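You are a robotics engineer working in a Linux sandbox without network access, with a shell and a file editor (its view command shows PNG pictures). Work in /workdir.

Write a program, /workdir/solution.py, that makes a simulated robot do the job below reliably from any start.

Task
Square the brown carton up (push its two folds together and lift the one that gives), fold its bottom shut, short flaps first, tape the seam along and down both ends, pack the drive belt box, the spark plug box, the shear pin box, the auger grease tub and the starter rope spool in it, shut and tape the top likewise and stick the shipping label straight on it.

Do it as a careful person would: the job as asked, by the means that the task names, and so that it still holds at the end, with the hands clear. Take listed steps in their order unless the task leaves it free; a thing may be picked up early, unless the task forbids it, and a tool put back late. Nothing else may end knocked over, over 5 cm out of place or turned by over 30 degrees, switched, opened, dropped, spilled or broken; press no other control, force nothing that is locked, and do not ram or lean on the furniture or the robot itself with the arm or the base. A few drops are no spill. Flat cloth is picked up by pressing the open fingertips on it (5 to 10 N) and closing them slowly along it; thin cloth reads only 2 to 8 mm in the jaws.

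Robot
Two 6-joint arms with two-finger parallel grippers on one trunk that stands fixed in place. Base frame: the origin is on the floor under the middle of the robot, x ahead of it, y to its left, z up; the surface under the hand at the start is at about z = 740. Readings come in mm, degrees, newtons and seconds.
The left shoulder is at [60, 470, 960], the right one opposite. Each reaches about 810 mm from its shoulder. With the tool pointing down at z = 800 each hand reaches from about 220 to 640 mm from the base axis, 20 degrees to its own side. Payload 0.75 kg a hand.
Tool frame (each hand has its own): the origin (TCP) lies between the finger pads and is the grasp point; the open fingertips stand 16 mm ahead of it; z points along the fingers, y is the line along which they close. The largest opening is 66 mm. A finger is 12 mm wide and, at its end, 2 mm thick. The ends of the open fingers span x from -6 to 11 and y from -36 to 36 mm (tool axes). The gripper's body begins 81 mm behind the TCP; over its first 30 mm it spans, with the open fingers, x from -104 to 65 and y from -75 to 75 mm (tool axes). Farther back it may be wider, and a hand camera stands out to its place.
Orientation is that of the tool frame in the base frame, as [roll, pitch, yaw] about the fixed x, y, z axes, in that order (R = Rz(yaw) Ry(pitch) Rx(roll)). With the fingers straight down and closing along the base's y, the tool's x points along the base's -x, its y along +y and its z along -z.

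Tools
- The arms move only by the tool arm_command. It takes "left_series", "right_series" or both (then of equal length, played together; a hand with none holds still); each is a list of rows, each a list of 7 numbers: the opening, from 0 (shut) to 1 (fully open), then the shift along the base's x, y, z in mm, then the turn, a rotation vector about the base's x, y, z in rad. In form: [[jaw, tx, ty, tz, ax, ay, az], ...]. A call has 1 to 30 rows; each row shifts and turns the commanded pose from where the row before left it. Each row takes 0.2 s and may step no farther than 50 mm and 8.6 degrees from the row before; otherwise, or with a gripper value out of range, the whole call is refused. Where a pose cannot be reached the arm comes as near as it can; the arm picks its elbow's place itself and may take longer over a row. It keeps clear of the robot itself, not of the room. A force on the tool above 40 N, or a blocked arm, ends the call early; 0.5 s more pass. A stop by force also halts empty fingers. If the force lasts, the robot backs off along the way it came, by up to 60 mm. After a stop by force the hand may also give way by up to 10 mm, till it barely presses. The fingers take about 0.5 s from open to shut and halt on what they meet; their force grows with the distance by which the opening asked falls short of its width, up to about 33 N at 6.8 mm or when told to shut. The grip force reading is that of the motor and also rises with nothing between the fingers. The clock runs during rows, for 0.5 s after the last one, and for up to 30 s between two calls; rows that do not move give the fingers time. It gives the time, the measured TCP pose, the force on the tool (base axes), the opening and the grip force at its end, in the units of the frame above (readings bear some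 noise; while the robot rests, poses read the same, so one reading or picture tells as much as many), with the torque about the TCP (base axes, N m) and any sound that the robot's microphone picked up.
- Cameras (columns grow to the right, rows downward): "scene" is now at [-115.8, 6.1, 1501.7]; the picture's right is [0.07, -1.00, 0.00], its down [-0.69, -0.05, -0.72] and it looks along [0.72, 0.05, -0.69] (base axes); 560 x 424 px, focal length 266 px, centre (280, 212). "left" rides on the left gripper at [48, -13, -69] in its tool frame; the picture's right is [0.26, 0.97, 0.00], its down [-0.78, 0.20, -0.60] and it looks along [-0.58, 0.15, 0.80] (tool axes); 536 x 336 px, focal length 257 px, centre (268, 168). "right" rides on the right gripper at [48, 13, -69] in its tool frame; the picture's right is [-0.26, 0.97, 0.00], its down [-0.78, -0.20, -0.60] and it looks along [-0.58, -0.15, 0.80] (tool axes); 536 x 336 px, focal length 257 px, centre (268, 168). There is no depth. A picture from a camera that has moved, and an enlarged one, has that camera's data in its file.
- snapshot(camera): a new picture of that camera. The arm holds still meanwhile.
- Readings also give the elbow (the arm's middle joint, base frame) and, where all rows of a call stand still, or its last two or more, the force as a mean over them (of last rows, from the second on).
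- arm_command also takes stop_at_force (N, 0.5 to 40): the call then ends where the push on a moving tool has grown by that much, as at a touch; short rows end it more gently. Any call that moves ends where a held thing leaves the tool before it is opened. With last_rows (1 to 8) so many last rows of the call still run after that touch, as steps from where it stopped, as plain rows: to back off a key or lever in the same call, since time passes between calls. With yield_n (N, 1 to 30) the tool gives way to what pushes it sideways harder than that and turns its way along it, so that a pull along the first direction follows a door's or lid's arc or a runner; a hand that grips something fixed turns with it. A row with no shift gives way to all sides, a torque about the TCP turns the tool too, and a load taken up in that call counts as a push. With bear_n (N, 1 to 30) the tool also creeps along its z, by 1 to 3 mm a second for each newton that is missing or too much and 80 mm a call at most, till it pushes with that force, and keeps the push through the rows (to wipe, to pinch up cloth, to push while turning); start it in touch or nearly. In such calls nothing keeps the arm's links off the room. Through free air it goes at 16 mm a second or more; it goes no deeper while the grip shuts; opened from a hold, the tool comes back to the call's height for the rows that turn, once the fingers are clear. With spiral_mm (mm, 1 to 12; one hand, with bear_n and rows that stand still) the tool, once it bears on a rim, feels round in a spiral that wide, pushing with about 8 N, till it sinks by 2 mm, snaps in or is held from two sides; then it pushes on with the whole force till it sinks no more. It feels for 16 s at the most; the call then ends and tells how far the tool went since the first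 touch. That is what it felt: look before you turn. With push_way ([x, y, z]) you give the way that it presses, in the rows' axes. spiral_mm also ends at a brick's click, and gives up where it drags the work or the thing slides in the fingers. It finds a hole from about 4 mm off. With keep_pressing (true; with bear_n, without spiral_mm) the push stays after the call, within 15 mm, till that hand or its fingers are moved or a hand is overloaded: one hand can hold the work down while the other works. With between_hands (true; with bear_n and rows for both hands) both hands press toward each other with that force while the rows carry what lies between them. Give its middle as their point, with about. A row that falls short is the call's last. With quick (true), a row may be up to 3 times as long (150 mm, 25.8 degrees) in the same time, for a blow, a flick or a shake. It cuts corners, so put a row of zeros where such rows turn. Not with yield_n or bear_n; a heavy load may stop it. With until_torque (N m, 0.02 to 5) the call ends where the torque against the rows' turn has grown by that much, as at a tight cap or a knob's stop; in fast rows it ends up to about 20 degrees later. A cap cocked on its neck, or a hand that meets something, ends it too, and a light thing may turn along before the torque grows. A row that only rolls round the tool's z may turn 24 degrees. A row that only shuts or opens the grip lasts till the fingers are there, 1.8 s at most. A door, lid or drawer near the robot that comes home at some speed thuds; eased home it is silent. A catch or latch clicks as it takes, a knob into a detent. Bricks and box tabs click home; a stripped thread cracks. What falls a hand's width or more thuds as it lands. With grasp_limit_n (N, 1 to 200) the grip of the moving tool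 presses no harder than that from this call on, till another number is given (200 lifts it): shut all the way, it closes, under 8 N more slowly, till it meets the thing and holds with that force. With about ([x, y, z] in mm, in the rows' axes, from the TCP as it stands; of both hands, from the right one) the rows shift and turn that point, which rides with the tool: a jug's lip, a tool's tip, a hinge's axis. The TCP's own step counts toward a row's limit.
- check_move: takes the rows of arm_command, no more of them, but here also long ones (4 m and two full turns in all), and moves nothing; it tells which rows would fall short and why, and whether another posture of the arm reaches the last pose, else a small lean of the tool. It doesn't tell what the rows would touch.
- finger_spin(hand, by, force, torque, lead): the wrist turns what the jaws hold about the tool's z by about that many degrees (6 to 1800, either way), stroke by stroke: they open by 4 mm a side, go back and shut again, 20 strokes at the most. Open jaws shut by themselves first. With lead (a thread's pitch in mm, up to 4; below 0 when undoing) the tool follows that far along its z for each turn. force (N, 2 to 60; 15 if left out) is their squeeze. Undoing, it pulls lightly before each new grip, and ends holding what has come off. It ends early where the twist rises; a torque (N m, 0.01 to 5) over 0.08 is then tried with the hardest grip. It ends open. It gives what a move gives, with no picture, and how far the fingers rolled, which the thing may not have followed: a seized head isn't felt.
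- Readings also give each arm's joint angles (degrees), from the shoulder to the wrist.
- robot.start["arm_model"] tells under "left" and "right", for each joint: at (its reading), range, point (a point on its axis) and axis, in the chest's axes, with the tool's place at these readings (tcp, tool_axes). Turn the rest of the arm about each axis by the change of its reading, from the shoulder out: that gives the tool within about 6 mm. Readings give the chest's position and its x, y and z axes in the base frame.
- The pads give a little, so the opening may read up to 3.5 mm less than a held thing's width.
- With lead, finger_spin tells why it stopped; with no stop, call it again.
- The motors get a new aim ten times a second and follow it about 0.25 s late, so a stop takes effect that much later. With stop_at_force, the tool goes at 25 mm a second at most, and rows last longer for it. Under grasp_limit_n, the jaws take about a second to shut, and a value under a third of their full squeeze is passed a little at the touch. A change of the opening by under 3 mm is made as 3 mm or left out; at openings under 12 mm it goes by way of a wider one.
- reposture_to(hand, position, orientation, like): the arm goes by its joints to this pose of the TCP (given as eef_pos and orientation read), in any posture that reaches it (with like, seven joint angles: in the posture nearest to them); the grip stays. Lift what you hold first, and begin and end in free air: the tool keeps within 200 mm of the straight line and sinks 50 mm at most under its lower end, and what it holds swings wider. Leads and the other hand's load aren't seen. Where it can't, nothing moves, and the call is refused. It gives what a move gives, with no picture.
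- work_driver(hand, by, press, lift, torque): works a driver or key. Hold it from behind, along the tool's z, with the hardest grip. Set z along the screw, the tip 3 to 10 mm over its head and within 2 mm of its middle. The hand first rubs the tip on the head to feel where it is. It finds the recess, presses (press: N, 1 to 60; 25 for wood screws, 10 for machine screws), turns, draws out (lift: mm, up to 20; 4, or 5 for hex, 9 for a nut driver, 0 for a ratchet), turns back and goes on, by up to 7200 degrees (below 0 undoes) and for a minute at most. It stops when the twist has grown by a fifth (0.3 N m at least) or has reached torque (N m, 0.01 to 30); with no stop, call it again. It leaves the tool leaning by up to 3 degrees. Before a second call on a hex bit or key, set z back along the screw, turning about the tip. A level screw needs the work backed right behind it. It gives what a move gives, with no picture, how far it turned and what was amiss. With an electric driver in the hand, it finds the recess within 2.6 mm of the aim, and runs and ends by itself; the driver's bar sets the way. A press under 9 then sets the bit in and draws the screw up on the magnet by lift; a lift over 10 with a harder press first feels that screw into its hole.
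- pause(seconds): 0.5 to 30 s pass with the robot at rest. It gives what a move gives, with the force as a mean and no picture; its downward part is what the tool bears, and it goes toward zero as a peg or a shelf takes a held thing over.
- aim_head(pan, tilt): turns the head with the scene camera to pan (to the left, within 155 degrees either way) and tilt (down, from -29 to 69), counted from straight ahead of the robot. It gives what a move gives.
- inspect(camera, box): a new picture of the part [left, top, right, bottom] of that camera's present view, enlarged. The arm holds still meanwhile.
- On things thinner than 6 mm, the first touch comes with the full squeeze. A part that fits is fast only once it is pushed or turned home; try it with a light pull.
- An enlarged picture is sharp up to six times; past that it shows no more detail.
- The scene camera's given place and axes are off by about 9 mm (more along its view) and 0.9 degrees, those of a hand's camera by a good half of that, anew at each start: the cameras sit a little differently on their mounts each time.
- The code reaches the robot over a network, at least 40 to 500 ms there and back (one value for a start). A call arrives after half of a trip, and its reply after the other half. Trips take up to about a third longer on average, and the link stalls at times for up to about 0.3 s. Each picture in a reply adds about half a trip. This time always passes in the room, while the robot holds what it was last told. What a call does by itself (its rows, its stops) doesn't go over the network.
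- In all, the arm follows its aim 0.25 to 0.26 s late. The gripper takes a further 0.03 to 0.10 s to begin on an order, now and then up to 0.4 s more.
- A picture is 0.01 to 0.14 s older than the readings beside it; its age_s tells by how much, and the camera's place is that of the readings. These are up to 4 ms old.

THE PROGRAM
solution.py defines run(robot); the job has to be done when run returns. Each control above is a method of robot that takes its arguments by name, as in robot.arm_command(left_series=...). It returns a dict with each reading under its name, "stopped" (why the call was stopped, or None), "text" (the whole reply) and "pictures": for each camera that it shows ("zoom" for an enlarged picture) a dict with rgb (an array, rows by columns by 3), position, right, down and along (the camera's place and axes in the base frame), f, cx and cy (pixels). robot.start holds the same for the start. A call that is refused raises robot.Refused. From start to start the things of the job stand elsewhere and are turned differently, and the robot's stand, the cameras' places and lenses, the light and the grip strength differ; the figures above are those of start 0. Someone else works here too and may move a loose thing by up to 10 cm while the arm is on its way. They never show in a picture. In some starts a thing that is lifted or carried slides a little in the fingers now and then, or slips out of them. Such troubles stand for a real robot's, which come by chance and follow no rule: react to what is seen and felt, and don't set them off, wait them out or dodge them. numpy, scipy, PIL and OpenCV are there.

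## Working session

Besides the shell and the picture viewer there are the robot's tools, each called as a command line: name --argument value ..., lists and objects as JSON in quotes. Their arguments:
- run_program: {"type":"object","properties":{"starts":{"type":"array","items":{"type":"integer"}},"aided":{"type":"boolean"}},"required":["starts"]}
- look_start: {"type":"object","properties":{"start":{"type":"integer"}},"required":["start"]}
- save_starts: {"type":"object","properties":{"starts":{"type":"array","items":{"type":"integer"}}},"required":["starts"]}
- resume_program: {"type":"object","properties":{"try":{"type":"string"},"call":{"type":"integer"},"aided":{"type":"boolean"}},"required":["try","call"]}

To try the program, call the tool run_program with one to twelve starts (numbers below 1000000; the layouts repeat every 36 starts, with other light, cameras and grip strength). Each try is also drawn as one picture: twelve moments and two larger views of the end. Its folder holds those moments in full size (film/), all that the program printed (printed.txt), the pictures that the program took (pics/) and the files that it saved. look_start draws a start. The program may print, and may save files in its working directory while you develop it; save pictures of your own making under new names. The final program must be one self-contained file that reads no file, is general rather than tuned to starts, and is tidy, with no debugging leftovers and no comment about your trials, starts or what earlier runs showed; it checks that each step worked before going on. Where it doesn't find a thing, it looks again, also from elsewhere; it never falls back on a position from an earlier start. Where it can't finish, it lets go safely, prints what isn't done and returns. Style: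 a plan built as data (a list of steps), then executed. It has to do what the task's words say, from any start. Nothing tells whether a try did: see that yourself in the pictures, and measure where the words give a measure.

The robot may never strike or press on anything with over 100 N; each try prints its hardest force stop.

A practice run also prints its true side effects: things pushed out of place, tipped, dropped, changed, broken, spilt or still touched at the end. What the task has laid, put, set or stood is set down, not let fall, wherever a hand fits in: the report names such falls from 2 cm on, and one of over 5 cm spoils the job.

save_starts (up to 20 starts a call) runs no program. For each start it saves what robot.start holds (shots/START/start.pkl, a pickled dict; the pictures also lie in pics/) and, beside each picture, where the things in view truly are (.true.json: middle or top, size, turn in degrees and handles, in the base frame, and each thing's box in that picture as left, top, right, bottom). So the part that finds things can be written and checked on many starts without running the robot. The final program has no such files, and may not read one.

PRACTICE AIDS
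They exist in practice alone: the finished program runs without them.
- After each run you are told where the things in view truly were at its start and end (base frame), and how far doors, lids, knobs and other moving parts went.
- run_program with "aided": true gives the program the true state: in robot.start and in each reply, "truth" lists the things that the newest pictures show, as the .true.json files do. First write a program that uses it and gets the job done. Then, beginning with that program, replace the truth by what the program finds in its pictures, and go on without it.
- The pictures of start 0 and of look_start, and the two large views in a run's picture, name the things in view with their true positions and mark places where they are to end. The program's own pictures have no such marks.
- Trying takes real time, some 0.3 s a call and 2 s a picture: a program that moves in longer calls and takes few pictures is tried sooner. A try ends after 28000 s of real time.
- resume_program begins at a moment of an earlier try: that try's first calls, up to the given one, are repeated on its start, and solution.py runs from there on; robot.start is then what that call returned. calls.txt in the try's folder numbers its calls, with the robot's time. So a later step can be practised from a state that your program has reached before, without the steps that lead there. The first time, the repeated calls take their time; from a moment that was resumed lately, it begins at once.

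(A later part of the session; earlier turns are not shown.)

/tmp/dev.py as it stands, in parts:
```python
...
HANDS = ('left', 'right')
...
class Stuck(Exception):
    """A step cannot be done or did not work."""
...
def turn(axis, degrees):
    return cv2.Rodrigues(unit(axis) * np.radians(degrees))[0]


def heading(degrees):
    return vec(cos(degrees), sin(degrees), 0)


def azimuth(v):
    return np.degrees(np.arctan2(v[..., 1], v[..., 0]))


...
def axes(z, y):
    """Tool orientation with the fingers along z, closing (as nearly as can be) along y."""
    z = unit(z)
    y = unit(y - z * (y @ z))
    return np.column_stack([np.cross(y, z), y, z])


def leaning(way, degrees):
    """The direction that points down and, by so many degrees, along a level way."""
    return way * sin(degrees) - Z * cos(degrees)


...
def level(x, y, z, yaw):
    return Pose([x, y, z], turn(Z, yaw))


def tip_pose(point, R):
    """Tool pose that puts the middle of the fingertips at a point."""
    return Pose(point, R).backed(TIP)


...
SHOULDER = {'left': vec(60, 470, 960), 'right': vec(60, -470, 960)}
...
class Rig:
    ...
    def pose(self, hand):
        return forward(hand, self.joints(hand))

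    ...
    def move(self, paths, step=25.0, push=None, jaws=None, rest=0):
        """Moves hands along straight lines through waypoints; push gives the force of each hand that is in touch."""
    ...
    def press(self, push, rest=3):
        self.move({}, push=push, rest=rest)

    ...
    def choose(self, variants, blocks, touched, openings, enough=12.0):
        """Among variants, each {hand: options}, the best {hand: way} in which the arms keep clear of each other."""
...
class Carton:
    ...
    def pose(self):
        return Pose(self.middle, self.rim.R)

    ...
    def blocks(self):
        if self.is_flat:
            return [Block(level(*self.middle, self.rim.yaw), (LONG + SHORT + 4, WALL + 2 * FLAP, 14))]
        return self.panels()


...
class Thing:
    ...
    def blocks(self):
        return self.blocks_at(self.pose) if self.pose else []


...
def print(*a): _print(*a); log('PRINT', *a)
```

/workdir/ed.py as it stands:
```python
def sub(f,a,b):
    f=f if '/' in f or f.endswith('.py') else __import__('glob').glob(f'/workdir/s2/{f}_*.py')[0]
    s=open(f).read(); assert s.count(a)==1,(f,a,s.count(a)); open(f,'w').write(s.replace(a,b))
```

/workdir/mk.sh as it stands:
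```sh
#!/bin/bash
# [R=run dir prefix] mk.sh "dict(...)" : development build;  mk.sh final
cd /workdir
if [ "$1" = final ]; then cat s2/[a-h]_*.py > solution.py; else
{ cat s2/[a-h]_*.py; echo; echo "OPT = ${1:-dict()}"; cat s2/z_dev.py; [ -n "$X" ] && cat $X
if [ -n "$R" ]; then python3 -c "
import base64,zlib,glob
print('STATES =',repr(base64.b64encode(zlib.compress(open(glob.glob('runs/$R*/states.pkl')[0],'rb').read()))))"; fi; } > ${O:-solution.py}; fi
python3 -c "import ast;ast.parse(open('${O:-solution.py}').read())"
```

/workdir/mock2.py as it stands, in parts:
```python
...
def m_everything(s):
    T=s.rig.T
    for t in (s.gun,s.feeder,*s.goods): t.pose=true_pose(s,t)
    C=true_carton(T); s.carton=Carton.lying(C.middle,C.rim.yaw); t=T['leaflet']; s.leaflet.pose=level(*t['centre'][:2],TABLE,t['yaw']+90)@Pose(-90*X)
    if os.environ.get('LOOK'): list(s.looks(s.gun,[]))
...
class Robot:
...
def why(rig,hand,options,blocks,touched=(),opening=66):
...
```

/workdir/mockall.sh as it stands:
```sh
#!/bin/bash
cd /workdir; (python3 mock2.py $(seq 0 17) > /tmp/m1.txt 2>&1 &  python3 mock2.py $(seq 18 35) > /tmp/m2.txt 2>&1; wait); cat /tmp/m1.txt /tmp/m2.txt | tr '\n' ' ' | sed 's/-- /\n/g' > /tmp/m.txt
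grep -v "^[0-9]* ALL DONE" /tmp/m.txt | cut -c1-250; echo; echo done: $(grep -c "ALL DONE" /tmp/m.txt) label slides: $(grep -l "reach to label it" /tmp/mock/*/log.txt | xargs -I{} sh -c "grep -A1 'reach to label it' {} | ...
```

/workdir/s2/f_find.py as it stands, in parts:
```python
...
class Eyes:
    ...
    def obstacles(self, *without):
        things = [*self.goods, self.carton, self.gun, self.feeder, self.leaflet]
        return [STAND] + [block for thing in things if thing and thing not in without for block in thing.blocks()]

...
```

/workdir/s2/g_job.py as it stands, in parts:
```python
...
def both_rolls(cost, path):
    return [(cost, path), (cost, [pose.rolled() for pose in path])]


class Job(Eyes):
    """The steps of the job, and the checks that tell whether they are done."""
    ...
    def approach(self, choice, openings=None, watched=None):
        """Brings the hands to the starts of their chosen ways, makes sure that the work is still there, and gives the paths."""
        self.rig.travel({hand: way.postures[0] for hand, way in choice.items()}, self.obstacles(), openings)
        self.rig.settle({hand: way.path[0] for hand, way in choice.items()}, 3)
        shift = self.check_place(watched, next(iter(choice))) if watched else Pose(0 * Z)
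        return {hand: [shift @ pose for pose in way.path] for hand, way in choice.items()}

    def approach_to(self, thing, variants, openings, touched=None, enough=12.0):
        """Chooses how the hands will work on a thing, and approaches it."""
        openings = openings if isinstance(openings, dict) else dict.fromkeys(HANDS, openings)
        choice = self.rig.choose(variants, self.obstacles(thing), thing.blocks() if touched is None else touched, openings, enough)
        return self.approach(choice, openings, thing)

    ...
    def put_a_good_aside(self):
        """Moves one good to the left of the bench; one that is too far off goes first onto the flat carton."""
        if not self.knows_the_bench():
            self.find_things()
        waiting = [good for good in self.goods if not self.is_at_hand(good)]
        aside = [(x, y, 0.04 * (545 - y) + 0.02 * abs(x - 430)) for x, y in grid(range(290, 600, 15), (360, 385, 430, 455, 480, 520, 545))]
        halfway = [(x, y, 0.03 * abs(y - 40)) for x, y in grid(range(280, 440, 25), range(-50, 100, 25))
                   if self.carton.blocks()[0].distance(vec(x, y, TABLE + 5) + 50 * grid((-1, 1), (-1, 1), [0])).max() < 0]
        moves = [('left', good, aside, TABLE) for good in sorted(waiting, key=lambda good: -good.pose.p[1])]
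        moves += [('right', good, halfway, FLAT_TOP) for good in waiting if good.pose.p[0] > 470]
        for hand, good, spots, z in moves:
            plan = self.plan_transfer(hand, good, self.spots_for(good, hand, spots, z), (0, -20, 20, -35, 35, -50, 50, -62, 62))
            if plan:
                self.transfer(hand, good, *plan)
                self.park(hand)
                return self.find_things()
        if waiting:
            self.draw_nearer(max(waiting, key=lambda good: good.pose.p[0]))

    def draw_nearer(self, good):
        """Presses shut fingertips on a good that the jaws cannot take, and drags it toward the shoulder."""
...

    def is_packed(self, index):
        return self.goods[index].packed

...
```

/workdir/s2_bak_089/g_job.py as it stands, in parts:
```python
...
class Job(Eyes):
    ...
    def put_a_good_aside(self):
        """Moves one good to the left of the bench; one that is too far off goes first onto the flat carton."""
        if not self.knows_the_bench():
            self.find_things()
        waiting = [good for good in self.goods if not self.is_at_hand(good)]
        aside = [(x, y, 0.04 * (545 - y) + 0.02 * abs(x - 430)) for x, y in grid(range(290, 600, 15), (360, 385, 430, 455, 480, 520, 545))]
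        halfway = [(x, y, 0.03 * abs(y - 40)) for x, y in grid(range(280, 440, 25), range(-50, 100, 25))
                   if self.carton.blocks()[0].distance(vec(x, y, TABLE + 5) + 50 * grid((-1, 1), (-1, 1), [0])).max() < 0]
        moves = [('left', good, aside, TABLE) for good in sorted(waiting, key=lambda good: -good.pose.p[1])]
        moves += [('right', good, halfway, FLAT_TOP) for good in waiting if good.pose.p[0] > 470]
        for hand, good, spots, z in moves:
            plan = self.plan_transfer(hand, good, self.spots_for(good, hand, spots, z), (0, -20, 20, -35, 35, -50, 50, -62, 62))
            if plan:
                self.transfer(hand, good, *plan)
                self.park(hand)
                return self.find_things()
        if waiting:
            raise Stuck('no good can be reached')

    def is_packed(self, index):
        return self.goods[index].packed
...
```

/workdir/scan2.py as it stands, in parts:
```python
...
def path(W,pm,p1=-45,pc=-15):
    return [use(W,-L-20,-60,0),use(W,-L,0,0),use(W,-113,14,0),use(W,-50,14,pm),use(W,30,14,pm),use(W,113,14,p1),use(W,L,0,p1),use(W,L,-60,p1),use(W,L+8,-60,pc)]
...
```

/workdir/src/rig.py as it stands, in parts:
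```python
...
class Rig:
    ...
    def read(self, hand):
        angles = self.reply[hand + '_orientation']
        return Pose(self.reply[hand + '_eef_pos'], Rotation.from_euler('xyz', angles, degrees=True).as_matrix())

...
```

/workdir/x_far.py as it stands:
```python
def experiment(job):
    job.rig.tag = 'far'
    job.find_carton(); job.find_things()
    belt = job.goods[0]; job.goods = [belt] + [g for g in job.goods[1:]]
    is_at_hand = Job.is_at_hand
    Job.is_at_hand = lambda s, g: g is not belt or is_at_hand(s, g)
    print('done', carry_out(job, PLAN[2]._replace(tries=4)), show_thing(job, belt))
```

resume_program --try "089_start37" --call 127 --aided true

```text
start 37: the program ran to its end; ended at 222 s after 20 calls; force stops 0; side effects: none; picture: runs/091_start37/film.png
truly, at the start (base frame, mm): brown carton middle [420.0, -30.0, 742.0], turned -90.0 degrees; drive belt box middle [629.0, 228.0, 753.0], turned 94.0 degrees; brown carton inside top [375.0, -30.0, 818.0], turned -90.0 degrees; spark plug box middle [302.0, 290.0, 752.0], turned 116.0 degrees; shear pin box middle [448.0, 153.0, 754.0], turned 47.0 degrees; auger grease tub middle [603.0, 82.0, 758.0], turned -11.0 degrees; starter rope spool middle [474.0, 320.0, 755.0], turned 6.0 degrees; shipping label middle [565.0, -375.0, 815.0], turned -90.0 degrees; brown carton back bottom flap middle [331.0, -180.0, 751.0], turned to 0.0 degrees (shut 90.0, open 0.0); brown carton back wall middle [420.0, -180.0, 751.0], turned to 178.0 degrees (shut 90.0, open 0.0); brown carton front bottom flap middle [331.0, -30.0, 742.0], turned to 0.0 degrees (shut 90.0, open 0.0); brown carton left bottom flap middle [335.0, 5.0, 748.0], turned to 0.0 degrees (shut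 90.0, open 0.0); brown carton left wall middle [420.0, 5.0, 748.0], turned to 2.0 degrees (shut 90.0, open 0.0); brown carton back top flap middle [509.0, -180.0, 751.0], turned to 0.0 degrees (shut 90.0, open 0.0); brown carton front top flap middle [509.0, -30.0, 742.0], turned to 0.0 degrees (shut 90.0, open 0.0); brown carton left top flap middle [505.0, 5.0, 748.0], turned to 0.0 degrees (shut 90.0, open 0.0)
truly, at the end (base frame, mm): drive belt box middle [761.0, 265.0, 753.0], turned 99.0 degrees; brown carton inside top [375.0, -30.0, 818.0], turned -90.0 degrees; spark plug box middle [548.0, 547.0, 752.0], turned -172.0 degrees; shear pin box middle [448.0, 153.0, 754.0], turned 47.0 degrees; auger grease tub middle [603.0, 82.0, 758.0], turned -11.0 degrees; starter rope spool middle [432.0, 550.0, 755.0], turned 38.0 degrees; shipping label middle [565.0, -375.0, 815.0], turned -90.0 degrees; red tape gun middle [424.0, -516.0, 769.0], turned 10.0 degrees; label feeder middle [591.0, -375.0, 777.0], turned -90.0 degrees; brown carton right wall middle [420.0, -215.0, 744.0], turned to 2.0 degrees (shut 90.0, open 0.0); brown carton back bottom flap middle [331.0, -180.0, 751.0], turned to 0.0 degrees (shut 90.0, open 0.0); brown carton back wall middle [420.0, -180.0, 751.0], turned to 178.0 degrees (shut 90.0, open 0.0); brown carton back top flap middle [509.0, -180.0, 751.0], turned to 0.0 degrees (shut 90.0, open 0.0)
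truly, parts that move: brown carton back bottom flap turns from 90 (shut) to 0 (open) degrees: 0 at the start, 0 to 0 on the way, 0 at the end; brown carton back wall turns from 90 (shut) to 0 (open) degrees: 178 at the start, 178 to 178 on the way, 178 at the end; brown carton front bottom flap turns from 90 (shut) to 0 (open) degrees: 0 at the start, 0 to 0 on the way, 0 at the end; brown carton left bottom flap turns from 90 (shut) to 0 (open) degrees: 0 at the start, 0 to 0 on the way, 0 at the end; brown carton left wall turns from 90 (shut) to 0 (open) degrees: 2 at the start, 2 to 2 on the way, 2 at the end; brown carton back top flap turns from 90 (shut) to 0 (open) degrees: 0 at the start, 0 to 0 on the way, 0 at the end; brown carton front top flap turns from 90 (shut) to 0 (open) degrees: 0 at the start, 0 to 0 on the way, 0 at the end; brown carton left top flap turns from 90 (shut) to 0 (open) degrees: 0 at the start, 0 to 0 on the way, 0 at the end
Trouble as I make room for the carton: the hands cannot get there.
Trouble as I make room for the carton: the hands cannot get there.
Trouble as I make room for the carton: the hands cannot get there.
Trouble as I make room for the carton: the hands cannot get there.
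done False drive belt box 759 265 753 99 err -2 0 0 0
```

```bash
cd /workdir; grep -v "   find " runs/090_start37/log.txt | cut -c1-110; cat > t9.py <<'EOF'
import os; os.environ['OMP_NUM_THREADS']='1'
from mock2 import *
r=Robot(1); j=Job(r); j.rig.T={t['name']:t for t in r.T}; m_everything(j); os.chdir('/tmp')
for x in j.goods[1:]: x.pose=None
good=j.goods[0]
for p in ((759,265),(732,259),(700,250),(650,100),(620,0)):
  good.pose=level(*p,753,99); hand='left'
  way = heading(azimuth(good.pose.p - SHOULDER[hand])); top = good.pose.p + good.size[2] / 2 * Z + 4 * way
  spots = [top + 45 * Z, top, top - 90 * way, top - 90 * way + 45 * Z]
  print(p,[why(j.rig,hand,both_rolls(0,[tip_pose(spot, axes(leaning(way, lean), np.cross(Z, way))) for spot in spots]),j.obstacles(good),good.blocks(),0)[:2] for lean in (20,35,48,60,66)])
EOF
python3 t9.py
```

```text
resumed 71.1 150.6
   find_carton #44 0.5s  q 0.57 419 -105 746 m90 t2 up0.00 fl [0. 0. 0. 0.] | expected 419 -105 746 m90 t2 up0
  #48 |l 671 270 821 e -6 3 -5 F -8 2 1 w66 || 420 -105 747 m90 t2 up0.00 fl [nan nan nan  0.] far [ 0.  0. na
  #49 |l 679 266 827 e 1 0 1 F -10 3 0 w66 
   check_place #50 0.1s  Good drive belt box 688 259 753 96 err -3 0 0 0 
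  #51 |l 676 268 788 e 0 0 3 F 2 -1 2 w66 || 420 -105 747 m90 t2 up0.00 fl [nan nan nan  0.] far [ 0.  0. nan 
  #52 |l 675 267 786 e -1 -1 1 F 2 -1 3 w66 
  #53 |l 690 258 755 e 1 1 0 F -11 3 1 w66 
  #54 |l 691 258 756 e 1 0 1 F -5 2 2 w50 
  #55 |l 691 257 811 e 2 -1 2 F 7 -3 -3 w49 
  #56 |l 421 431 805 e -2 1 -7 F 5 -2 -4 w49 || 420 -105 747 m90 t2 up-0.00 fl [ 0. nan nan  0.] far [ 0. nan 
  #57 |l 423 431 813 e 0 1 1 F -1 0 -4 w49 
  #58 |l 421 429 769 e -2 -1 2 F 1 0 1 w49 
  #59 |l 426 431 760 e 2 1 8 F -8 1 15 w49 
  #60 |l 426 431 755 e 0 0 -6 F -5 2 1 w58 
  #61 |l 422 429 810 e -1 -1 -2 F 0 0 -2 w58 
  #62 |l 356 442 1023 e -1 -2 -1 F 5 0 2 w58 || 420 -105 747 m90 t2 up0.00 fl [nan nan nan  0.] far [nan nan n
PRINT done True drive belt box 427 434 753 172 err -2 -1 0 0
end #65 t180 real 71
(759, 265) [(-9.0, 'q1@2/8'), (-11.4, 'q1@2/8'), (-10.8, 'sing'), (-12.0, 'sing'), (-2.0, 'sing')]
(732, 259) [(-9.0, 'q1@2/8'), (3.5, 'q1@2/8'), (-11.9, 'sing'), (-6.9, 'sing'), (3.0, 'sing')]
(700, 250) [(-9.0, 'q1@2/8'), (0.9, 'sing'), (-11.7, 'sing'), (-1.7, 'sing'), (4.2, 'bench')]
(650, 100) [(-9.0, 'q1@2/8'), (4.1, 'sing'), (-10.9, 'sing'), (-5.3, 'sing'), (4.2, 'bench')]
(620, 0) [(-9.0, 'q1@2/8'), (-11.4, 'q1@2/8'), (-11.3, 'sing'), (-11.4, 'sing'), (-8.6, 'body block[420 -105 746] step 2/8 ball 36/48 [539 68 760 16]')]
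```

```bash
cd /workdir; cat > _e.py <<'EOF'
from ed import sub
sub('g', """                variants.append({hand: [option for lean in (20, 35, 48, 60) for option in both_rolls(
                    0.2 * lean, [tip_pose(spot, axes(leaning(way, lean), np.cross(Z, way))) for spot in spots])]})
""", """                stances = [(0.2 * lean + 0.1 * abs(aside), axes(leaning(turn(Z, aside) @ way, lean), turn(Z, aside + 90) @ way))
                           for lean in (20, 35, 48, 60) for aside in (0, -25, 25, -45, 45)]
                variants.append({hand: [option for cost, R in stances for option in both_rolls(cost, [tip_pose(s, R) for s in spots])]})
""")
EOF
python3 _e.py; R=089_start37 X=x_far.py ./mk.sh "dict(until='make room for the carton')"
```

```text
(no output)
```

resume_program --try "089_start37" --call 127 --aided true

```text
start 37: the program ran to its end; ended at 222 s after 20 calls; force stops 0; side effects: none; picture: runs/092_start37/film.png
truly, at the start (base frame, mm): brown carton middle [420.0, -30.0, 742.0], turned -90.0 degrees; drive belt box middle [629.0, 228.0, 753.0], turned 94.0 degrees; brown carton inside top [375.0, -30.0, 818.0], turned -90.0 degrees; spark plug box middle [302.0, 290.0, 752.0], turned 116.0 degrees; shear pin box middle [448.0, 153.0, 754.0], turned 47.0 degrees; auger grease tub middle [603.0, 82.0, 758.0], turned -11.0 degrees; starter rope spool middle [474.0, 320.0, 755.0], turned 6.0 degrees; shipping label middle [565.0, -375.0, 815.0], turned -90.0 degrees; brown carton back bottom flap middle [331.0, -180.0, 751.0], turned to 0.0 degrees (shut 90.0, open 0.0); brown carton back wall middle [420.0, -180.0, 751.0], turned to 178.0 degrees (shut 90.0, open 0.0); brown carton front bottom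 flap middle [331.0, -30.0, 742.0], turned to 0.0 degrees (shut 90.0, open 0.0); brown carton left bottom flap middle [335.0, 5.0, 748.0], turned to 0.0 degrees (shut 90.0, open 0.0); brown carton left wall middle [420.0, 5.0, 748.0], turned to 2.0 degrees (shut 90.0, open 0.0); brown carton back top flap middle [509.0, -180.0, 751.0], turned to 0.0 degrees (shut 90.0, open 0.0); brown carton front top flap middle [509.0, -30.0, 742.0], turned to 0.0 degrees (shut 90.0, open 0.0); brown carton left top flap middle [505.0, 5.0, 748.0], turned to 0.0 degrees (shut 90.0, open 0.0)
truly, at the end (base frame, mm): drive belt box middle [761.0, 265.0, 753.0], turned 99.0 degrees; brown carton inside top [375.0, -30.0, 818.0], turned -90.0 degrees; spark plug box middle [548.0, 547.0, 752.0], turned -172.0 degrees; shear pin box middle [448.0, 153.0, 754.0], turned 47.0 degrees; auger grease tub middle [603.0, 82.0, 758.0], turned -11.0 degrees; starter rope spool middle [432.0, 550.0, 755.0], turned 38.0 degrees; shipping label middle [565.0, -375.0, 815.0], turned -90.0 degrees; red tape gun middle [424.0, -516.0, 769.0], turned 10.0 degrees; label feeder middle [591.0, -375.0, 777.0], turned -90.0 degrees; brown carton right wall middle [420.0, -215.0, 744.0], turned to 2.0 degrees (shut 90.0, open 0.0); brown carton back bottom flap middle [331.0, -180.0, 751.0], turned to 0.0 degrees (shut 90.0, open 0.0); brown carton back wall middle [420.0, -180.0, 751.0], turned to 178.0 degrees (shut 90.0, open 0.0); brown carton back top flap middle [509.0, -180.0, 751.0], turned to 0.0 degrees (shut 90.0, open 0.0)
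truly, parts that move: brown carton back bottom flap turns from 90 (shut) to 0 (open) degrees: 0 at the start, 0 to 0 on the way, 0 at the end; brown carton back wall turns from 90 (shut) to 0 (open) degrees: 178 at the start, 178 to 178 on the way, 178 at the end; brown carton front bottom flap turns from 90 (shut) to 0 (open) degrees: 0 at the start, 0 to 0 on the way, 0 at the end; brown carton left bottom flap turns from 90 (shut) to 0 (open) degrees: 0 at the start, 0 to 0 on the way, 0 at the end; brown carton left wall turns from 90 (shut) to 0 (open) degrees: 2 at the start, 2 to 2 on the way, 2 at the end; brown carton back top flap turns from 90 (shut) to 0 (open) degrees: 0 at the start, 0 to 0 on the way, 0 at the end; brown carton front top flap turns from 90 (shut) to 0 (open) degrees: 0 at the start, 0 to 0 on the way, 0 at the end; brown carton left top flap turns from 90 (shut) to 0 (open) degrees: 0 at the start, 0 to 0 on the way, 0 at the end
Trouble as I make room for the carton: the hands cannot get there.
Trouble as I make room for the carton: the hands cannot get there.
Trouble as I make room for the carton: the hands cannot get there.
Trouble as I make room for the carton: the hands cannot get there.
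done False drive belt box 759 265 753 98 err -2 0 0 0
```

```bash
cd /workdir; grep -v "   find [^c]" runs/092_start37/log.txt | cut -c1-110;  grep "find.*belt" runs/092_start37/log.txt; ./mockall.sh
```

```text
resumed 71.1 206.7
   find_carton #44 0.4s  q 0.57 418 -105 746 m90 t2 up0.00 fl [0. 0. 0. 0.] | expected 419 -105 746 m90 t2 up0
PRINT Trouble as I make room for the carton: the hands cannot get there.
   find_carton #48 0.4s  q 0.57 419 -105 746 m90 t2 up0.00 fl [0. 0. 0. 0.] | expected 418 -105 746 m90 t2 up0
PRINT Trouble as I make room for the carton: the hands cannot get there.
   find_carton #52 0.5s  q 0.58 419 -105 746 m90 t2 up0.00 fl [0. 0. 0. 0.] | expected 419 -105 746 m90 t2 up0
PRINT Trouble as I make room for the carton: the hands cannot get there.
   find_carton #56 0.4s  q 0.57 418 -105 746 m90 t2 up0.00 fl [0. 0. 0. 0.] | expected 419 -105 746 m90 t2 up0
PRINT Trouble as I make room for the carton: the hands cannot get there.
   find_carton #60 0.5s  q 0.57 418 -106 746 m90 t2 up0.00 fl [0. 0. 0. 0.] | expected 418 -105 746 m90 t2 up0
PRINT done False drive belt box 759 265 753 98 err -2 0 0 0
end #63 t207 real 54
   find #47 0.1s  q 0.95 0.95 -1.00 drive belt box 759 265 753 99 err -2 0 0 0 
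   find #51 0.1s  q 0.95 0.95 -1.00 drive belt box 759 265 753 98 err -2 0 0 0 
   find #55 0.1s  q 0.95 0.95 -1.00 drive belt box 759 265 753 98 err -2 0 0 0 
   find #59 0.1s  q 0.95 0.95 -1.00 drive belt box 759 265 753 99 err -2 0 0 0 
   find #63 0.1s  q 0.95 0.95 -1.00 drive belt box 759 265 753 98 err -2 0 0 0 


done: 36 label slides: 2
```

```bash
cd /workdir; cat > t9.py <<'EOF'
import os; os.environ['OMP_NUM_THREADS']='1'
from mock2 import *
r=Robot(1); j=Job(r); j.rig.T={t['name']:t for t in r.T}; m_everything(j); os.chdir('/tmp')
for x in j.goods[1:]: x.pose=None
good=j.goods[0]
for p in ((759,265),(732,259)):
  good.pose=level(*p,753,99); hand='left'
  way = heading(azimuth(good.pose.p - SHOULDER[hand])); top = good.pose.p + good.size[2] / 2 * Z + 4 * way
  for up,d in ((45,90),(20,60)):
   spots = [top + up * Z, top, top - d * way, top - d * way + up * Z]
   for aside in (0,15,25,45): print(p,aside,[why(j.rig,hand,both_rolls(0,[tip_pose(spot, axes(leaning(turn(Z, aside) @ way, lean), turn(Z, aside + 90) @ way)) for spot in spots]),j.obstacles(good),good.blocks(),0)[:2] for lean in (35,41,48,54,60,66)])
EOF
python3 t9.py
```

```text
(759, 265) 0 [(-11.4, 'q1@2/8'), (-1.0, 'sing'), (-10.8, 'sing'), (-11.9, 'sing'), (-12.0, 'sing'), (-2.0, 'sing')]
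(759, 265) 15 [(-11.4, 'q1@2/8'), (-3.4, 'q1@2/8'), (1.6, 'q1@2/8'), (3.2, 'q1@2/8'), (3.4, 'q1@2/8'), (2.6, 'q1@2/8')]
(759, 265) 25 [(-11.4, 'q1@2/8'), (-12.7, 'q1@2/8'), (-2.9, 'q1@2/8'), (-0.7, 'q1@2/8'), (-0.2, 'q1@2/8'), (-0.9, 'q1@2/8')]
(759, 265) 45 [(-11.4, 'q1@3/8'), (-12.7, 'q1@3/8'), (-14.3, 'q1@2/8'), (-15.9, 'q1@2/8'), (-17.8, 'q1@2/8'), (-19.7, 'q1@2/8')]
(759, 265) 0 [(-11.4, 'q1@1/5'), (-0.5, 'q1@1/5'), (-7.7, 'sing'), (-11.9, 'sing'), (-10.0, 'sing'), (-0.1, 'sing')]
(759, 265) 15 [(-11.4, 'q1@1/5'), (-3.4, 'q1@1/5'), (1.6, 'q1@1/5'), (3.2, 'q1@1/5'), (3.4, 'q1@1/5'), (2.6, 'q1@1/5')]
(759, 265) 25 [(-11.4, 'q1@1/5'), (-12.7, 'q1@1/5'), (-2.9, 'q1@1/5'), (-0.7, 'q1@1/5'), (-0.2, 'q1@1/5'), (-0.9, 'q1@1/5')]
(759, 265) 45 [(-11.4, 'q1@2/5'), (-12.7, 'q1@2/5'), (-14.3, 'q1@1/5'), (-15.9, 'q1@1/5'), (-17.8, 'q1@1/5'), (-19.7, 'q1@1/5')]
(732, 259) 0 [(3.5, 'q1@2/8'), (-5.1, 'sing'), (-11.9, 'sing'), (-10.8, 'sing'), (-6.9, 'sing'), (3.0, 'sing')]
(732, 259) 15 [(1.6, 'q1@2/8'), (3.7, 'sing'), (2.8, 'sing'), (4.2, 'sing'), (5.5, 'sing'), (4.2, 'bench')]
(732, 259) 25 [(-2.7, 'q1@2/8'), (2.4, 'q1@2/8'), (5.0, 'q1@2/8'), (5.7, 'q1@2/8'), (5.4, 'q1@2/8'), (4.2, 'bench')]
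(732, 259) 45 [(-11.4, 'q1@2/8'), (-12.7, 'q1@2/8'), (-14.5, 'q1@2/8'), (-9.5, 'q1@2/8'), (-8.6, 'q1@2/8'), (-9.5, 'q1@2/8')]
(732, 259) 0 [(3.5, 'q1@1/5'), (0.1, 'sing'), (-11.9, 'sing'), (-10.8, 'sing'), (-4.7, 'sing'), (4.2, 'bench')]
(732, 259) 15 [(1.6, 'q1@1/5'), (5.7, 'q1@1/5'), (2.9, 'sing'), (4.2, 'sing'), (5.9, 'sing'), (4.2, 'bench')]
(732, 259) 25 [(-2.7, 'q1@1/5'), (2.4, 'q1@1/5'), (5.0, 'q1@1/5'), (5.7, 'q1@1/5'), (5.4, 'q1@1/5'), (4.2, 'bench')]
(732, 259) 45 [(-11.4, 'q1@1/5'), (-12.7, 'q1@1/5'), (-14.5, 'q1@1/5'), (-9.5, 'q1@1/5'), (-8.6, 'q1@1/5'), (-9.5, 'q1@1/5')]
```

```bash
cd /workdir; python3 -c "
from ed import sub
sub('g','for aside in (0, -25, 25, -45, 45)','for aside in (0, -16, 16, -35, 35)')"; R=089_start37 X=x_far.py ./mk.sh "dict(until='make room for the carton')"
```

```text
(no output)
```

resume_program --try "089_start37" --call 127 --aided true

```text
start 37: the program ran to its end; ended at 267 s after 36 calls; force stops 0; side effects: none; picture: runs/093_start37/film.png
truly, at the start (base frame, mm): brown carton middle [420.0, -30.0, 742.0], turned -90.0 degrees; drive belt box middle [629.0, 228.0, 753.0], turned 94.0 degrees; brown carton inside top [375.0, -30.0, 818.0], turned -90.0 degrees; spark plug box middle [302.0, 290.0, 752.0], turned 116.0 degrees; shear pin box middle [448.0, 153.0, 754.0], turned 47.0 degrees; auger grease tub middle [603.0, 82.0, 758.0], turned -11.0 degrees; starter rope spool middle [474.0, 320.0, 755.0], turned 6.0 degrees; shipping label middle [565.0, -375.0, 815.0], turned -90.0 degrees; brown carton back bottom flap middle [331.0, -180.0, 751.0], turned to 0.0 degrees (shut 90.0, open 0.0); brown carton back wall middle [420.0, -180.0, 751.0], turned to 178.0 degrees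 (shut 90.0, open 0.0); brown carton front bottom flap middle [331.0, -30.0, 742.0], turned to 0.0 degrees (shut 90.0, open 0.0); brown carton left bottom flap middle [335.0, 5.0, 748.0], turned to 0.0 degrees (shut 90.0, open 0.0); brown carton left wall middle [420.0, 5.0, 748.0], turned to 2.0 degrees (shut 90.0, open 0.0); brown carton back top flap middle [509.0, -180.0, 751.0], turned to 0.0 degrees (shut 90.0, open 0.0); brown carton front top flap middle [509.0, -30.0, 742.0], turned to 0.0 degrees (shut 90.0, open 0.0); brown carton left top flap middle [505.0, 5.0, 748.0], turned to 0.0 degrees (shut 90.0, open 0.0)
truly, at the end (base frame, mm): drive belt box middle [761.0, 265.0, 753.0], turned 99.0 degrees; brown carton inside top [375.0, -30.0, 818.0], turned -90.0 degrees; spark plug box middle [548.0, 547.0, 752.0], turned -172.0 degrees; shear pin box middle [448.0, 153.0, 754.0], turned 47.0 degrees; auger grease tub middle [603.0, 82.0, 758.0], turned -11.0 degrees; starter rope spool middle [432.0, 550.0, 755.0], turned 38.0 degrees; shipping label middle [565.0, -375.0, 815.0], turned -90.0 degrees; red tape gun middle [424.0, -516.0, 769.0], turned 10.0 degrees; label feeder middle [591.0, -375.0, 777.0], turned -90.0 degrees; brown carton right wall middle [420.0, -215.0, 744.0], turned to 2.0 degrees (shut 90.0, open 0.0); brown carton back bottom flap middle [331.0, -180.0, 751.0], turned to 0.0 degrees (shut 90.0, open 0.0); brown carton back wall middle [420.0, -180.0, 751.0], turned to 178.0 degrees (shut 90.0, open 0.0); brown carton back top flap middle [509.0, -180.0, 751.0], turned to 0.0 degrees (shut 90.0, open 0.0)
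truly, parts that move: brown carton back bottom flap turns from 90 (shut) to 0 (open) degrees: 0 at the start, 0 to 0 on the way, 0 at the end; brown carton back wall turns from 90 (shut) to 0 (open) degrees: 178 at the start, 178 to 178 on the way, 178 at the end; brown carton front bottom flap turns from 90 (shut) to 0 (open) degrees: 0 at the start, 0 to 0 on the way, 0 at the end; brown carton left bottom flap turns from 90 (shut) to 0 (open) degrees: 0 at the start, 0 to 0 on the way, 0 at the end; brown carton left wall turns from 90 (shut) to 0 (open) degrees: 2 at the start, 2 to 2 on the way, 2 at the end; brown carton back top flap turns from 90 (shut) to 0 (open) degrees: 0 at the start, 0 to 0 on the way, 0 at the end; brown carton front top flap turns from 90 (shut) to 0 (open) degrees: 0 at the start, 0 to 0 on the way, 0 at the end; brown carton left top flap turns from 90 (shut) to 0 (open) degrees: 0 at the start, 0 to 0 on the way, 0 at the end
Trouble as I make room for the carton: the drive belt box seems to have been moved.
Trouble as I make room for the carton: the drive belt box seems to have been moved.
done False drive belt box 759 265 753 98 err -2 0 0 0
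```

```bash
cd /workdir; grep -v "   find [^c]" runs/093_start37/log.txt | cut -c1-110;  grep "find.*belt" runs/093_start37/log.txt
```

```text
resumed 71.1 206.7
   find_carton #44 0.5s  q 0.57 418 -105 746 m90 t2 up0.00 fl [0. 0. 0. 0.] | expected 419 -105 746 m90 t2 up0
  #48 |l 759 267 808 e -4 3 -3 F -10 2 2 w0 || 420 -105 747 m90 t2 up0.00 fl [nan nan nan  0.] far [ 0.  0. na
  #49 |l 764 263 811 e 2 -1 0 F -12 2 2 w0 
   check_place #50 0.1s STUCK Good drive belt box 759 265 753 99 err -2 0 0 0 
PRINT Trouble as I make room for the carton: the drive belt box seems to have been moved.
  #51 |l 736 280 886 e 1 -1 1 F 9 -2 -2 w0 
  #52 |l 360 442 1027 e 4 -2 3 F 4 -1 2 w0 || 420 -105 747 m90 t2 up-0.00 fl [nan nan nan  0.] far [nan nan na
   find_carton #53 0.4s  q 0.57 418 -105 746 m90 t2 up0.00 fl [0. 0. 0. 0.] | expected 418 -105 746 m90 t2 up0
  #57 |l 758 266 809 e -5 2 -2 F -10 2 1 w0 || 420 -105 747 m90 t2 up0.00 fl [nan nan nan  0.] far [ 0.  0. na
  #58 |l 764 264 810 e 1 1 -1 F -12 1 2 w0 
   check_place #58 0.0s  Good drive belt box 759 265 753 98 err -2 0 0 0 
  #59 |l 670 289 748 e -7 1 -18 F 6 -1 -4 w0 || 420 -105 746 m90 t2 up0.01 fl [nan nan nan  0.] far [ 0.  0. n
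  #60 |l 677 289 811 e 0 0 0 F 5 0 -4 w0 
  #61 |l 357 442 1023 e 0 -2 -1 F 5 -1 2 w0 || 420 -105 747 m90 t2 up-0.00 fl [nan nan nan  0.] far [nan nan n
  #65 |l 762 263 813 e 0 -1 2 F -10 2 2 w0 || 420 -105 747 m90 t2 up0.00 fl [nan nan nan  0.] far [ 0.  0. nan
   check_place #66 0.1s STUCK Good drive belt box 759 265 753 98 err -2 0 0 0 
PRINT Trouble as I make room for the carton: the drive belt box seems to have been moved.
  #67 |l 734 281 888 e 0 0 -1 F 9 -2 -1 w0 
  #68 |l 357 447 1026 e 1 3 2 F 4 1 1 w0 || 420 -105 747 m90 t2 up-0.00 fl [nan nan nan  0.] far [nan nan nan 
   find_carton #69 0.4s  q 0.57 418 -106 746 m90 t2 up0.00 fl [0. 0. 0. 0.] | expected 418 -105 746 m90 t2 up0
  #73 |l 762 262 810 e -1 -1 -1 F -10 1 2 w0 || 420 -105 747 m90 t2 up0.00 fl [nan nan nan  0.] far [ 0.  0. n
   check_place #73 0.0s  Good drive belt box 759 265 753 98 err -2 0 0 0 
  #74 |l 670 290 748 e -7 1 -18 F 6 -1 -4 w0 || 420 -105 746 m90 t2 up0.01 fl [nan nan nan  0.] far [ 0.  0. n
  #75 |l 678 289 809 e 1 1 -2 F 6 -2 -3 w0 
  #76 |l 356 441 1022 e 0 -3 -2 F 6 -2 1 w0 || 420 -105 747 m90 t2 up-0.00 fl [nan nan nan  0.] far [nan nan n
PRINT done False drive belt box 759 265 753 98 err -2 0 0 0
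end #79 t266 real 142
   find #47 0.1s  q 0.95 0.95 -1.00 drive belt box 759 265 753 99 err -2 0 0 0 
   find #56 0.1s  q 0.95 0.95 -1.00 drive belt box 759 265 753 98 err -2 0 0 0 
   find #64 0.0s  q 0.95 0.94 -1.00 drive belt box 759 265 753 98 err -2 0 0 0 
   find #72 0.0s  q 0.95 0.95 -1.00 drive belt box 759 265 753 98 err -2 0 0 0 
   find #79 0.0s  q 0.95 0.95 -1.00 drive belt box 759 265 753 98 err -2 0 0 0 
```

```bash
cd /workdir; cat > _e.py <<'EOF'
from ed import sub
sub('g', """        (hand, path), = self.approach_to(good, variants, 0).items()
        self.rig.move({hand: path[1:3]}, step=8, push={hand: -8 * Z})
""", """        shut = dict.fromkeys(HANDS, 0)
        (hand, path), = self.approach(self.rig.choose(variants, self.obstacles(good), good.blocks(), shut), shut).items()
        self.rig.move({hand: path[1]}, step=10)
        self.rig.press({hand: -8 * Z})
        self.rig.move({hand: path[2]}, step=8, push={hand: -8 * Z})
""")
EOF
python3 _e.py; R=089_start37 X=x_far.py ./mk.sh "dict(until='make room for the carton')"
```

```text
(no output)
```

resume_program --try "089_start37" --call 127 --aided true

```text
start 37: the program ran to its end; ended at 285 s after 44 calls; force stops 0; side effects: none; picture: runs/094_start37/film.png
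truly, at the start (base frame, mm): brown carton middle [420.0, -30.0, 742.0], turned -90.0 degrees; drive belt box middle [629.0, 228.0, 753.0], turned 94.0 degrees; brown carton inside top [375.0, -30.0, 818.0], turned -90.0 degrees; spark plug box middle [302.0, 290.0, 752.0], turned 116.0 degrees; shear pin box middle [448.0, 153.0, 754.0], turned 47.0 degrees; auger grease tub middle [603.0, 82.0, 758.0], turned -11.0 degrees; starter rope spool middle [474.0, 320.0, 755.0], turned 6.0 degrees; shipping label middle [565.0, -375.0, 815.0], turned -90.0 degrees; brown carton back bottom flap middle [331.0, -180.0, 751.0], turned to 0.0 degrees (shut 90.0, open 0.0); brown carton back wall middle [420.0, -180.0, 751.0], turned to 178.0 degrees (shut 90.0, open 0.0); brown carton front bottom flap middle [331.0, -30.0, 742.0], turned to 0.0 degrees (shut 90.0, open 0.0); brown carton left bottom flap middle [335.0, 5.0, 748.0], turned to 0.0 degrees (shut 90.0, open 0.0); brown carton left wall middle [420.0, 5.0, 748.0], turned to 2.0 degrees (shut 90.0, open 0.0); brown carton back top flap middle [509.0, -180.0, 751.0], turned to 0.0 degrees (shut 90.0, open 0.0); brown carton front top flap middle [509.0, -30.0, 742.0], turned to 0.0 degrees (shut 90.0, open 0.0); brown carton left top flap middle [505.0, 5.0, 748.0], turned to 0.0 degrees (shut 90.0, open 0.0)
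truly, at the end (base frame, mm): drive belt box middle [762.0, 265.0, 753.0], turned 99.0 degrees; brown carton inside top [375.0, -30.0, 818.0], turned -90.0 degrees; spark plug box middle [548.0, 547.0, 752.0], turned -172.0 degrees; shear pin box middle [448.0, 153.0, 754.0], turned 47.0 degrees; auger grease tub middle [603.0, 82.0, 758.0], turned -11.0 degrees; starter rope spool middle [432.0, 550.0, 755.0], turned 38.0 degrees; shipping label middle [565.0, -375.0, 815.0], turned -90.0 degrees; red tape gun middle [424.0, -516.0, 769.0], turned 10.0 degrees; label feeder middle [591.0, -375.0, 777.0], turned -90.0 degrees; brown carton right wall middle [420.0, -215.0, 744.0], turned to 2.0 degrees (shut 90.0, open 0.0); brown carton back bottom flap middle [331.0, -180.0, 751.0], turned to 0.0 degrees (shut 90.0, open 0.0); brown carton back wall middle [420.0, -180.0, 751.0], turned to 178.0 degrees (shut 90.0, open 0.0); brown carton back top flap middle [509.0, -180.0, 751.0], turned to 0.0 degrees (shut 90.0, open 0.0)
truly, parts that move: brown carton back bottom flap turns from 90 (shut) to 0 (open) degrees: 0 at the start, 0 to 0 on the way, 0 at the end; brown carton back wall turns from 90 (shut) to 0 (open) degrees: 178 at the start, 178 to 178 on the way, 178 at the end; brown carton front bottom flap turns from 90 (shut) to 0 (open) degrees: 0 at the start, 0 to 0 on the way, 0 at the end; brown carton left bottom flap turns from 90 (shut) to 0 (open) degrees: 0 at the start, 0 to 0 on the way, 0 at the end; brown carton left wall turns from 90 (shut) to 0 (open) degrees: 2 at the start, 2 to 2 on the way, 2 at the end; brown carton back top flap turns from 90 (shut) to 0 (open) degrees: 0 at the start, 0 to 0 on the way, 0 at the end; brown carton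 front top flap turns from 90 (shut) to 0 (open) degrees: 0 at the start, 0 to 0 on the way, 0 at the end; brown carton left top flap turns from 90 (shut) to 0 (open) degrees: 0 at the start, 0 to 0 on the way, 0 at the end
done False drive belt box 759 265 753 98 err -3 0 0 0
```

```bash
cd /workdir; grep -v "   find [^c]" runs/094_start37/log.txt | cut -c1-90;  grep "find.*belt" runs/094_start37/log.txt; ./mk.sh
```

```text
resumed 71.1 206.7
   find_carton #44 0.4s  q 0.57 418 -105 746 m90 t2 up0.00 fl [0. 0. 0. 0.] | expected 419
  #48 |l 759 267 808 e -3 3 -3 F -10 2 2 w0 || 420 -105 747 m90 t2 up0.00 fl [nan nan nan 
  #49 |l 764 263 811 e 1 -1 0 F -12 2 2 w0 
  #50 |l 766 263 773 e 3 -1 7 F -6 0 3 w0 
  #51 |l 766 264 772 e 0 1 -1 F 7 -1 14 w0 
  #52 |l 668 292 747 e -8 2 -19 F 7 -1 -3 w0 || 420 -105 746 m90 t2 up0.01 fl [nan nan nan
  #53 |l 674 291 803 e -3 2 -8 F 5 -1 -5 w0 
  #54 |l 358 442 1026 e 2 -2 2 F 5 -1 2 w0 || 420 -105 747 m90 t2 up-0.00 fl [nan nan nan 
  #58 |l 761 263 812 e -2 0 1 F -11 2 3 w0 || 420 -105 747 m90 t2 up0.00 fl [nan nan nan  
  #59 |l 767 264 773 e 4 0 7 F -10 2 6 w0 
  #60 |l 766 265 772 e -1 1 -1 F 3 -2 16 w0 
  #61 |l 667 291 747 e -9 2 -19 F 7 -3 -3 w0 || 420 -105 746 m90 t2 up0.01 fl [nan nan nan
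  #62 |l 673 290 803 e -4 2 -8 F 6 -1 -4 w0 
  #63 |l 353 443 1025 e -3 -1 1 F 4 -1 2 w0 || 420 -105 747 m90 t2 up-0.00 fl [nan nan nan
  #67 |l 763 260 811 e 0 -4 0 F -10 2 2 w0 || 420 -105 747 m90 t2 up0.00 fl [nan nan nan  
  #68 |l 764 265 808 e 1 1 -3 F 14 -3 -4 w0 
  #69 |l 763 264 810 e 0 0 -1 F 8 -1 -3 w0 
  #70 |l 765 262 773 e 2 -1 7 F -10 2 4 w0 
  #71 |l 764 264 772 e -1 1 -1 F 7 0 14 w0 
  #72 |l 668 293 747 e -8 4 -19 F 6 -1 -3 w0 || 420 -105 746 m90 t2 up0.01 fl [nan nan nan
  #73 |l 674 292 806 e -3 3 -5 F 5 0 -3 w0 
  #74 |l 359 442 1025 e 3 -2 0 F 5 -1 2 w0 || 420 -105 747 m90 t2 up-0.00 fl [nan nan nan 
  #78 |l 760 264 812 e -3 1 1 F -10 3 2 w0 || 420 -105 747 m90 t2 up0.00 fl [nan nan nan  
  #79 |l 763 264 811 e 0 0 0 F -11 1 2 w0 
  #80 |l 766 265 773 e 3 1 7 F -10 1 5 w0 
  #81 |l 766 265 772 e 0 0 -1 F -4 1 16 w0 
  #82 |l 668 291 747 e -8 2 -19 F 6 -2 -3 w0 || 420 -105 746 m90 t2 up0.01 fl [nan nan nan
  #83 |l 673 291 804 e -3 2 -7 F 6 -2 -5 w0 
  #84 |l 360 441 1023 e 3 -4 -1 F 4 -1 1 w0 || 420 -105 747 m90 t2 up-0.00 fl [nan nan nan
PRINT done False drive belt box 759 265 753 98 err -3 0 0 0
end #87 t284 real 221
   find #47 0.1s  q 0.95 0.95 -1.00 drive belt box 759 265 753 99 err -2 0 0 0 
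   find #57 0.1s  q 0.95 0.94 -1.00 drive belt box 759 265 753 98 err -2 0 0 0 
   find #66 0.1s  q 0.95 0.95 -1.00 drive belt box 759 265 753 98 err -3 0 0 0 
   find #77 0.1s  q 0.95 0.95 -1.00 drive belt box 759 265 753 99 err -3 0 0 0 
   find #87 0.1s  q 0.95 0.94 -1.00 drive belt box 759 265 753 98 err -3 0 0 0 
```

```bash
cd /workdir; python3 - <<'EOF'
s=open('s2/g_job.py').read()
a=s.index("            self.draw_nearer(max("); b=s.index("    def is_packed(self, index):")
s=s[:a]+"            raise Stuck('no good can be reached')\n\n"+s[b:]
open('s2/g_job.py','w').write(s)
EOF
./mk.sh; rm -rf s2_bak_095; cp -r s2 s2_bak_095; python3 mock2.py 2 | tail -3
```

```text
-- 2
ALL DONE
   sim 1054 real 18
```

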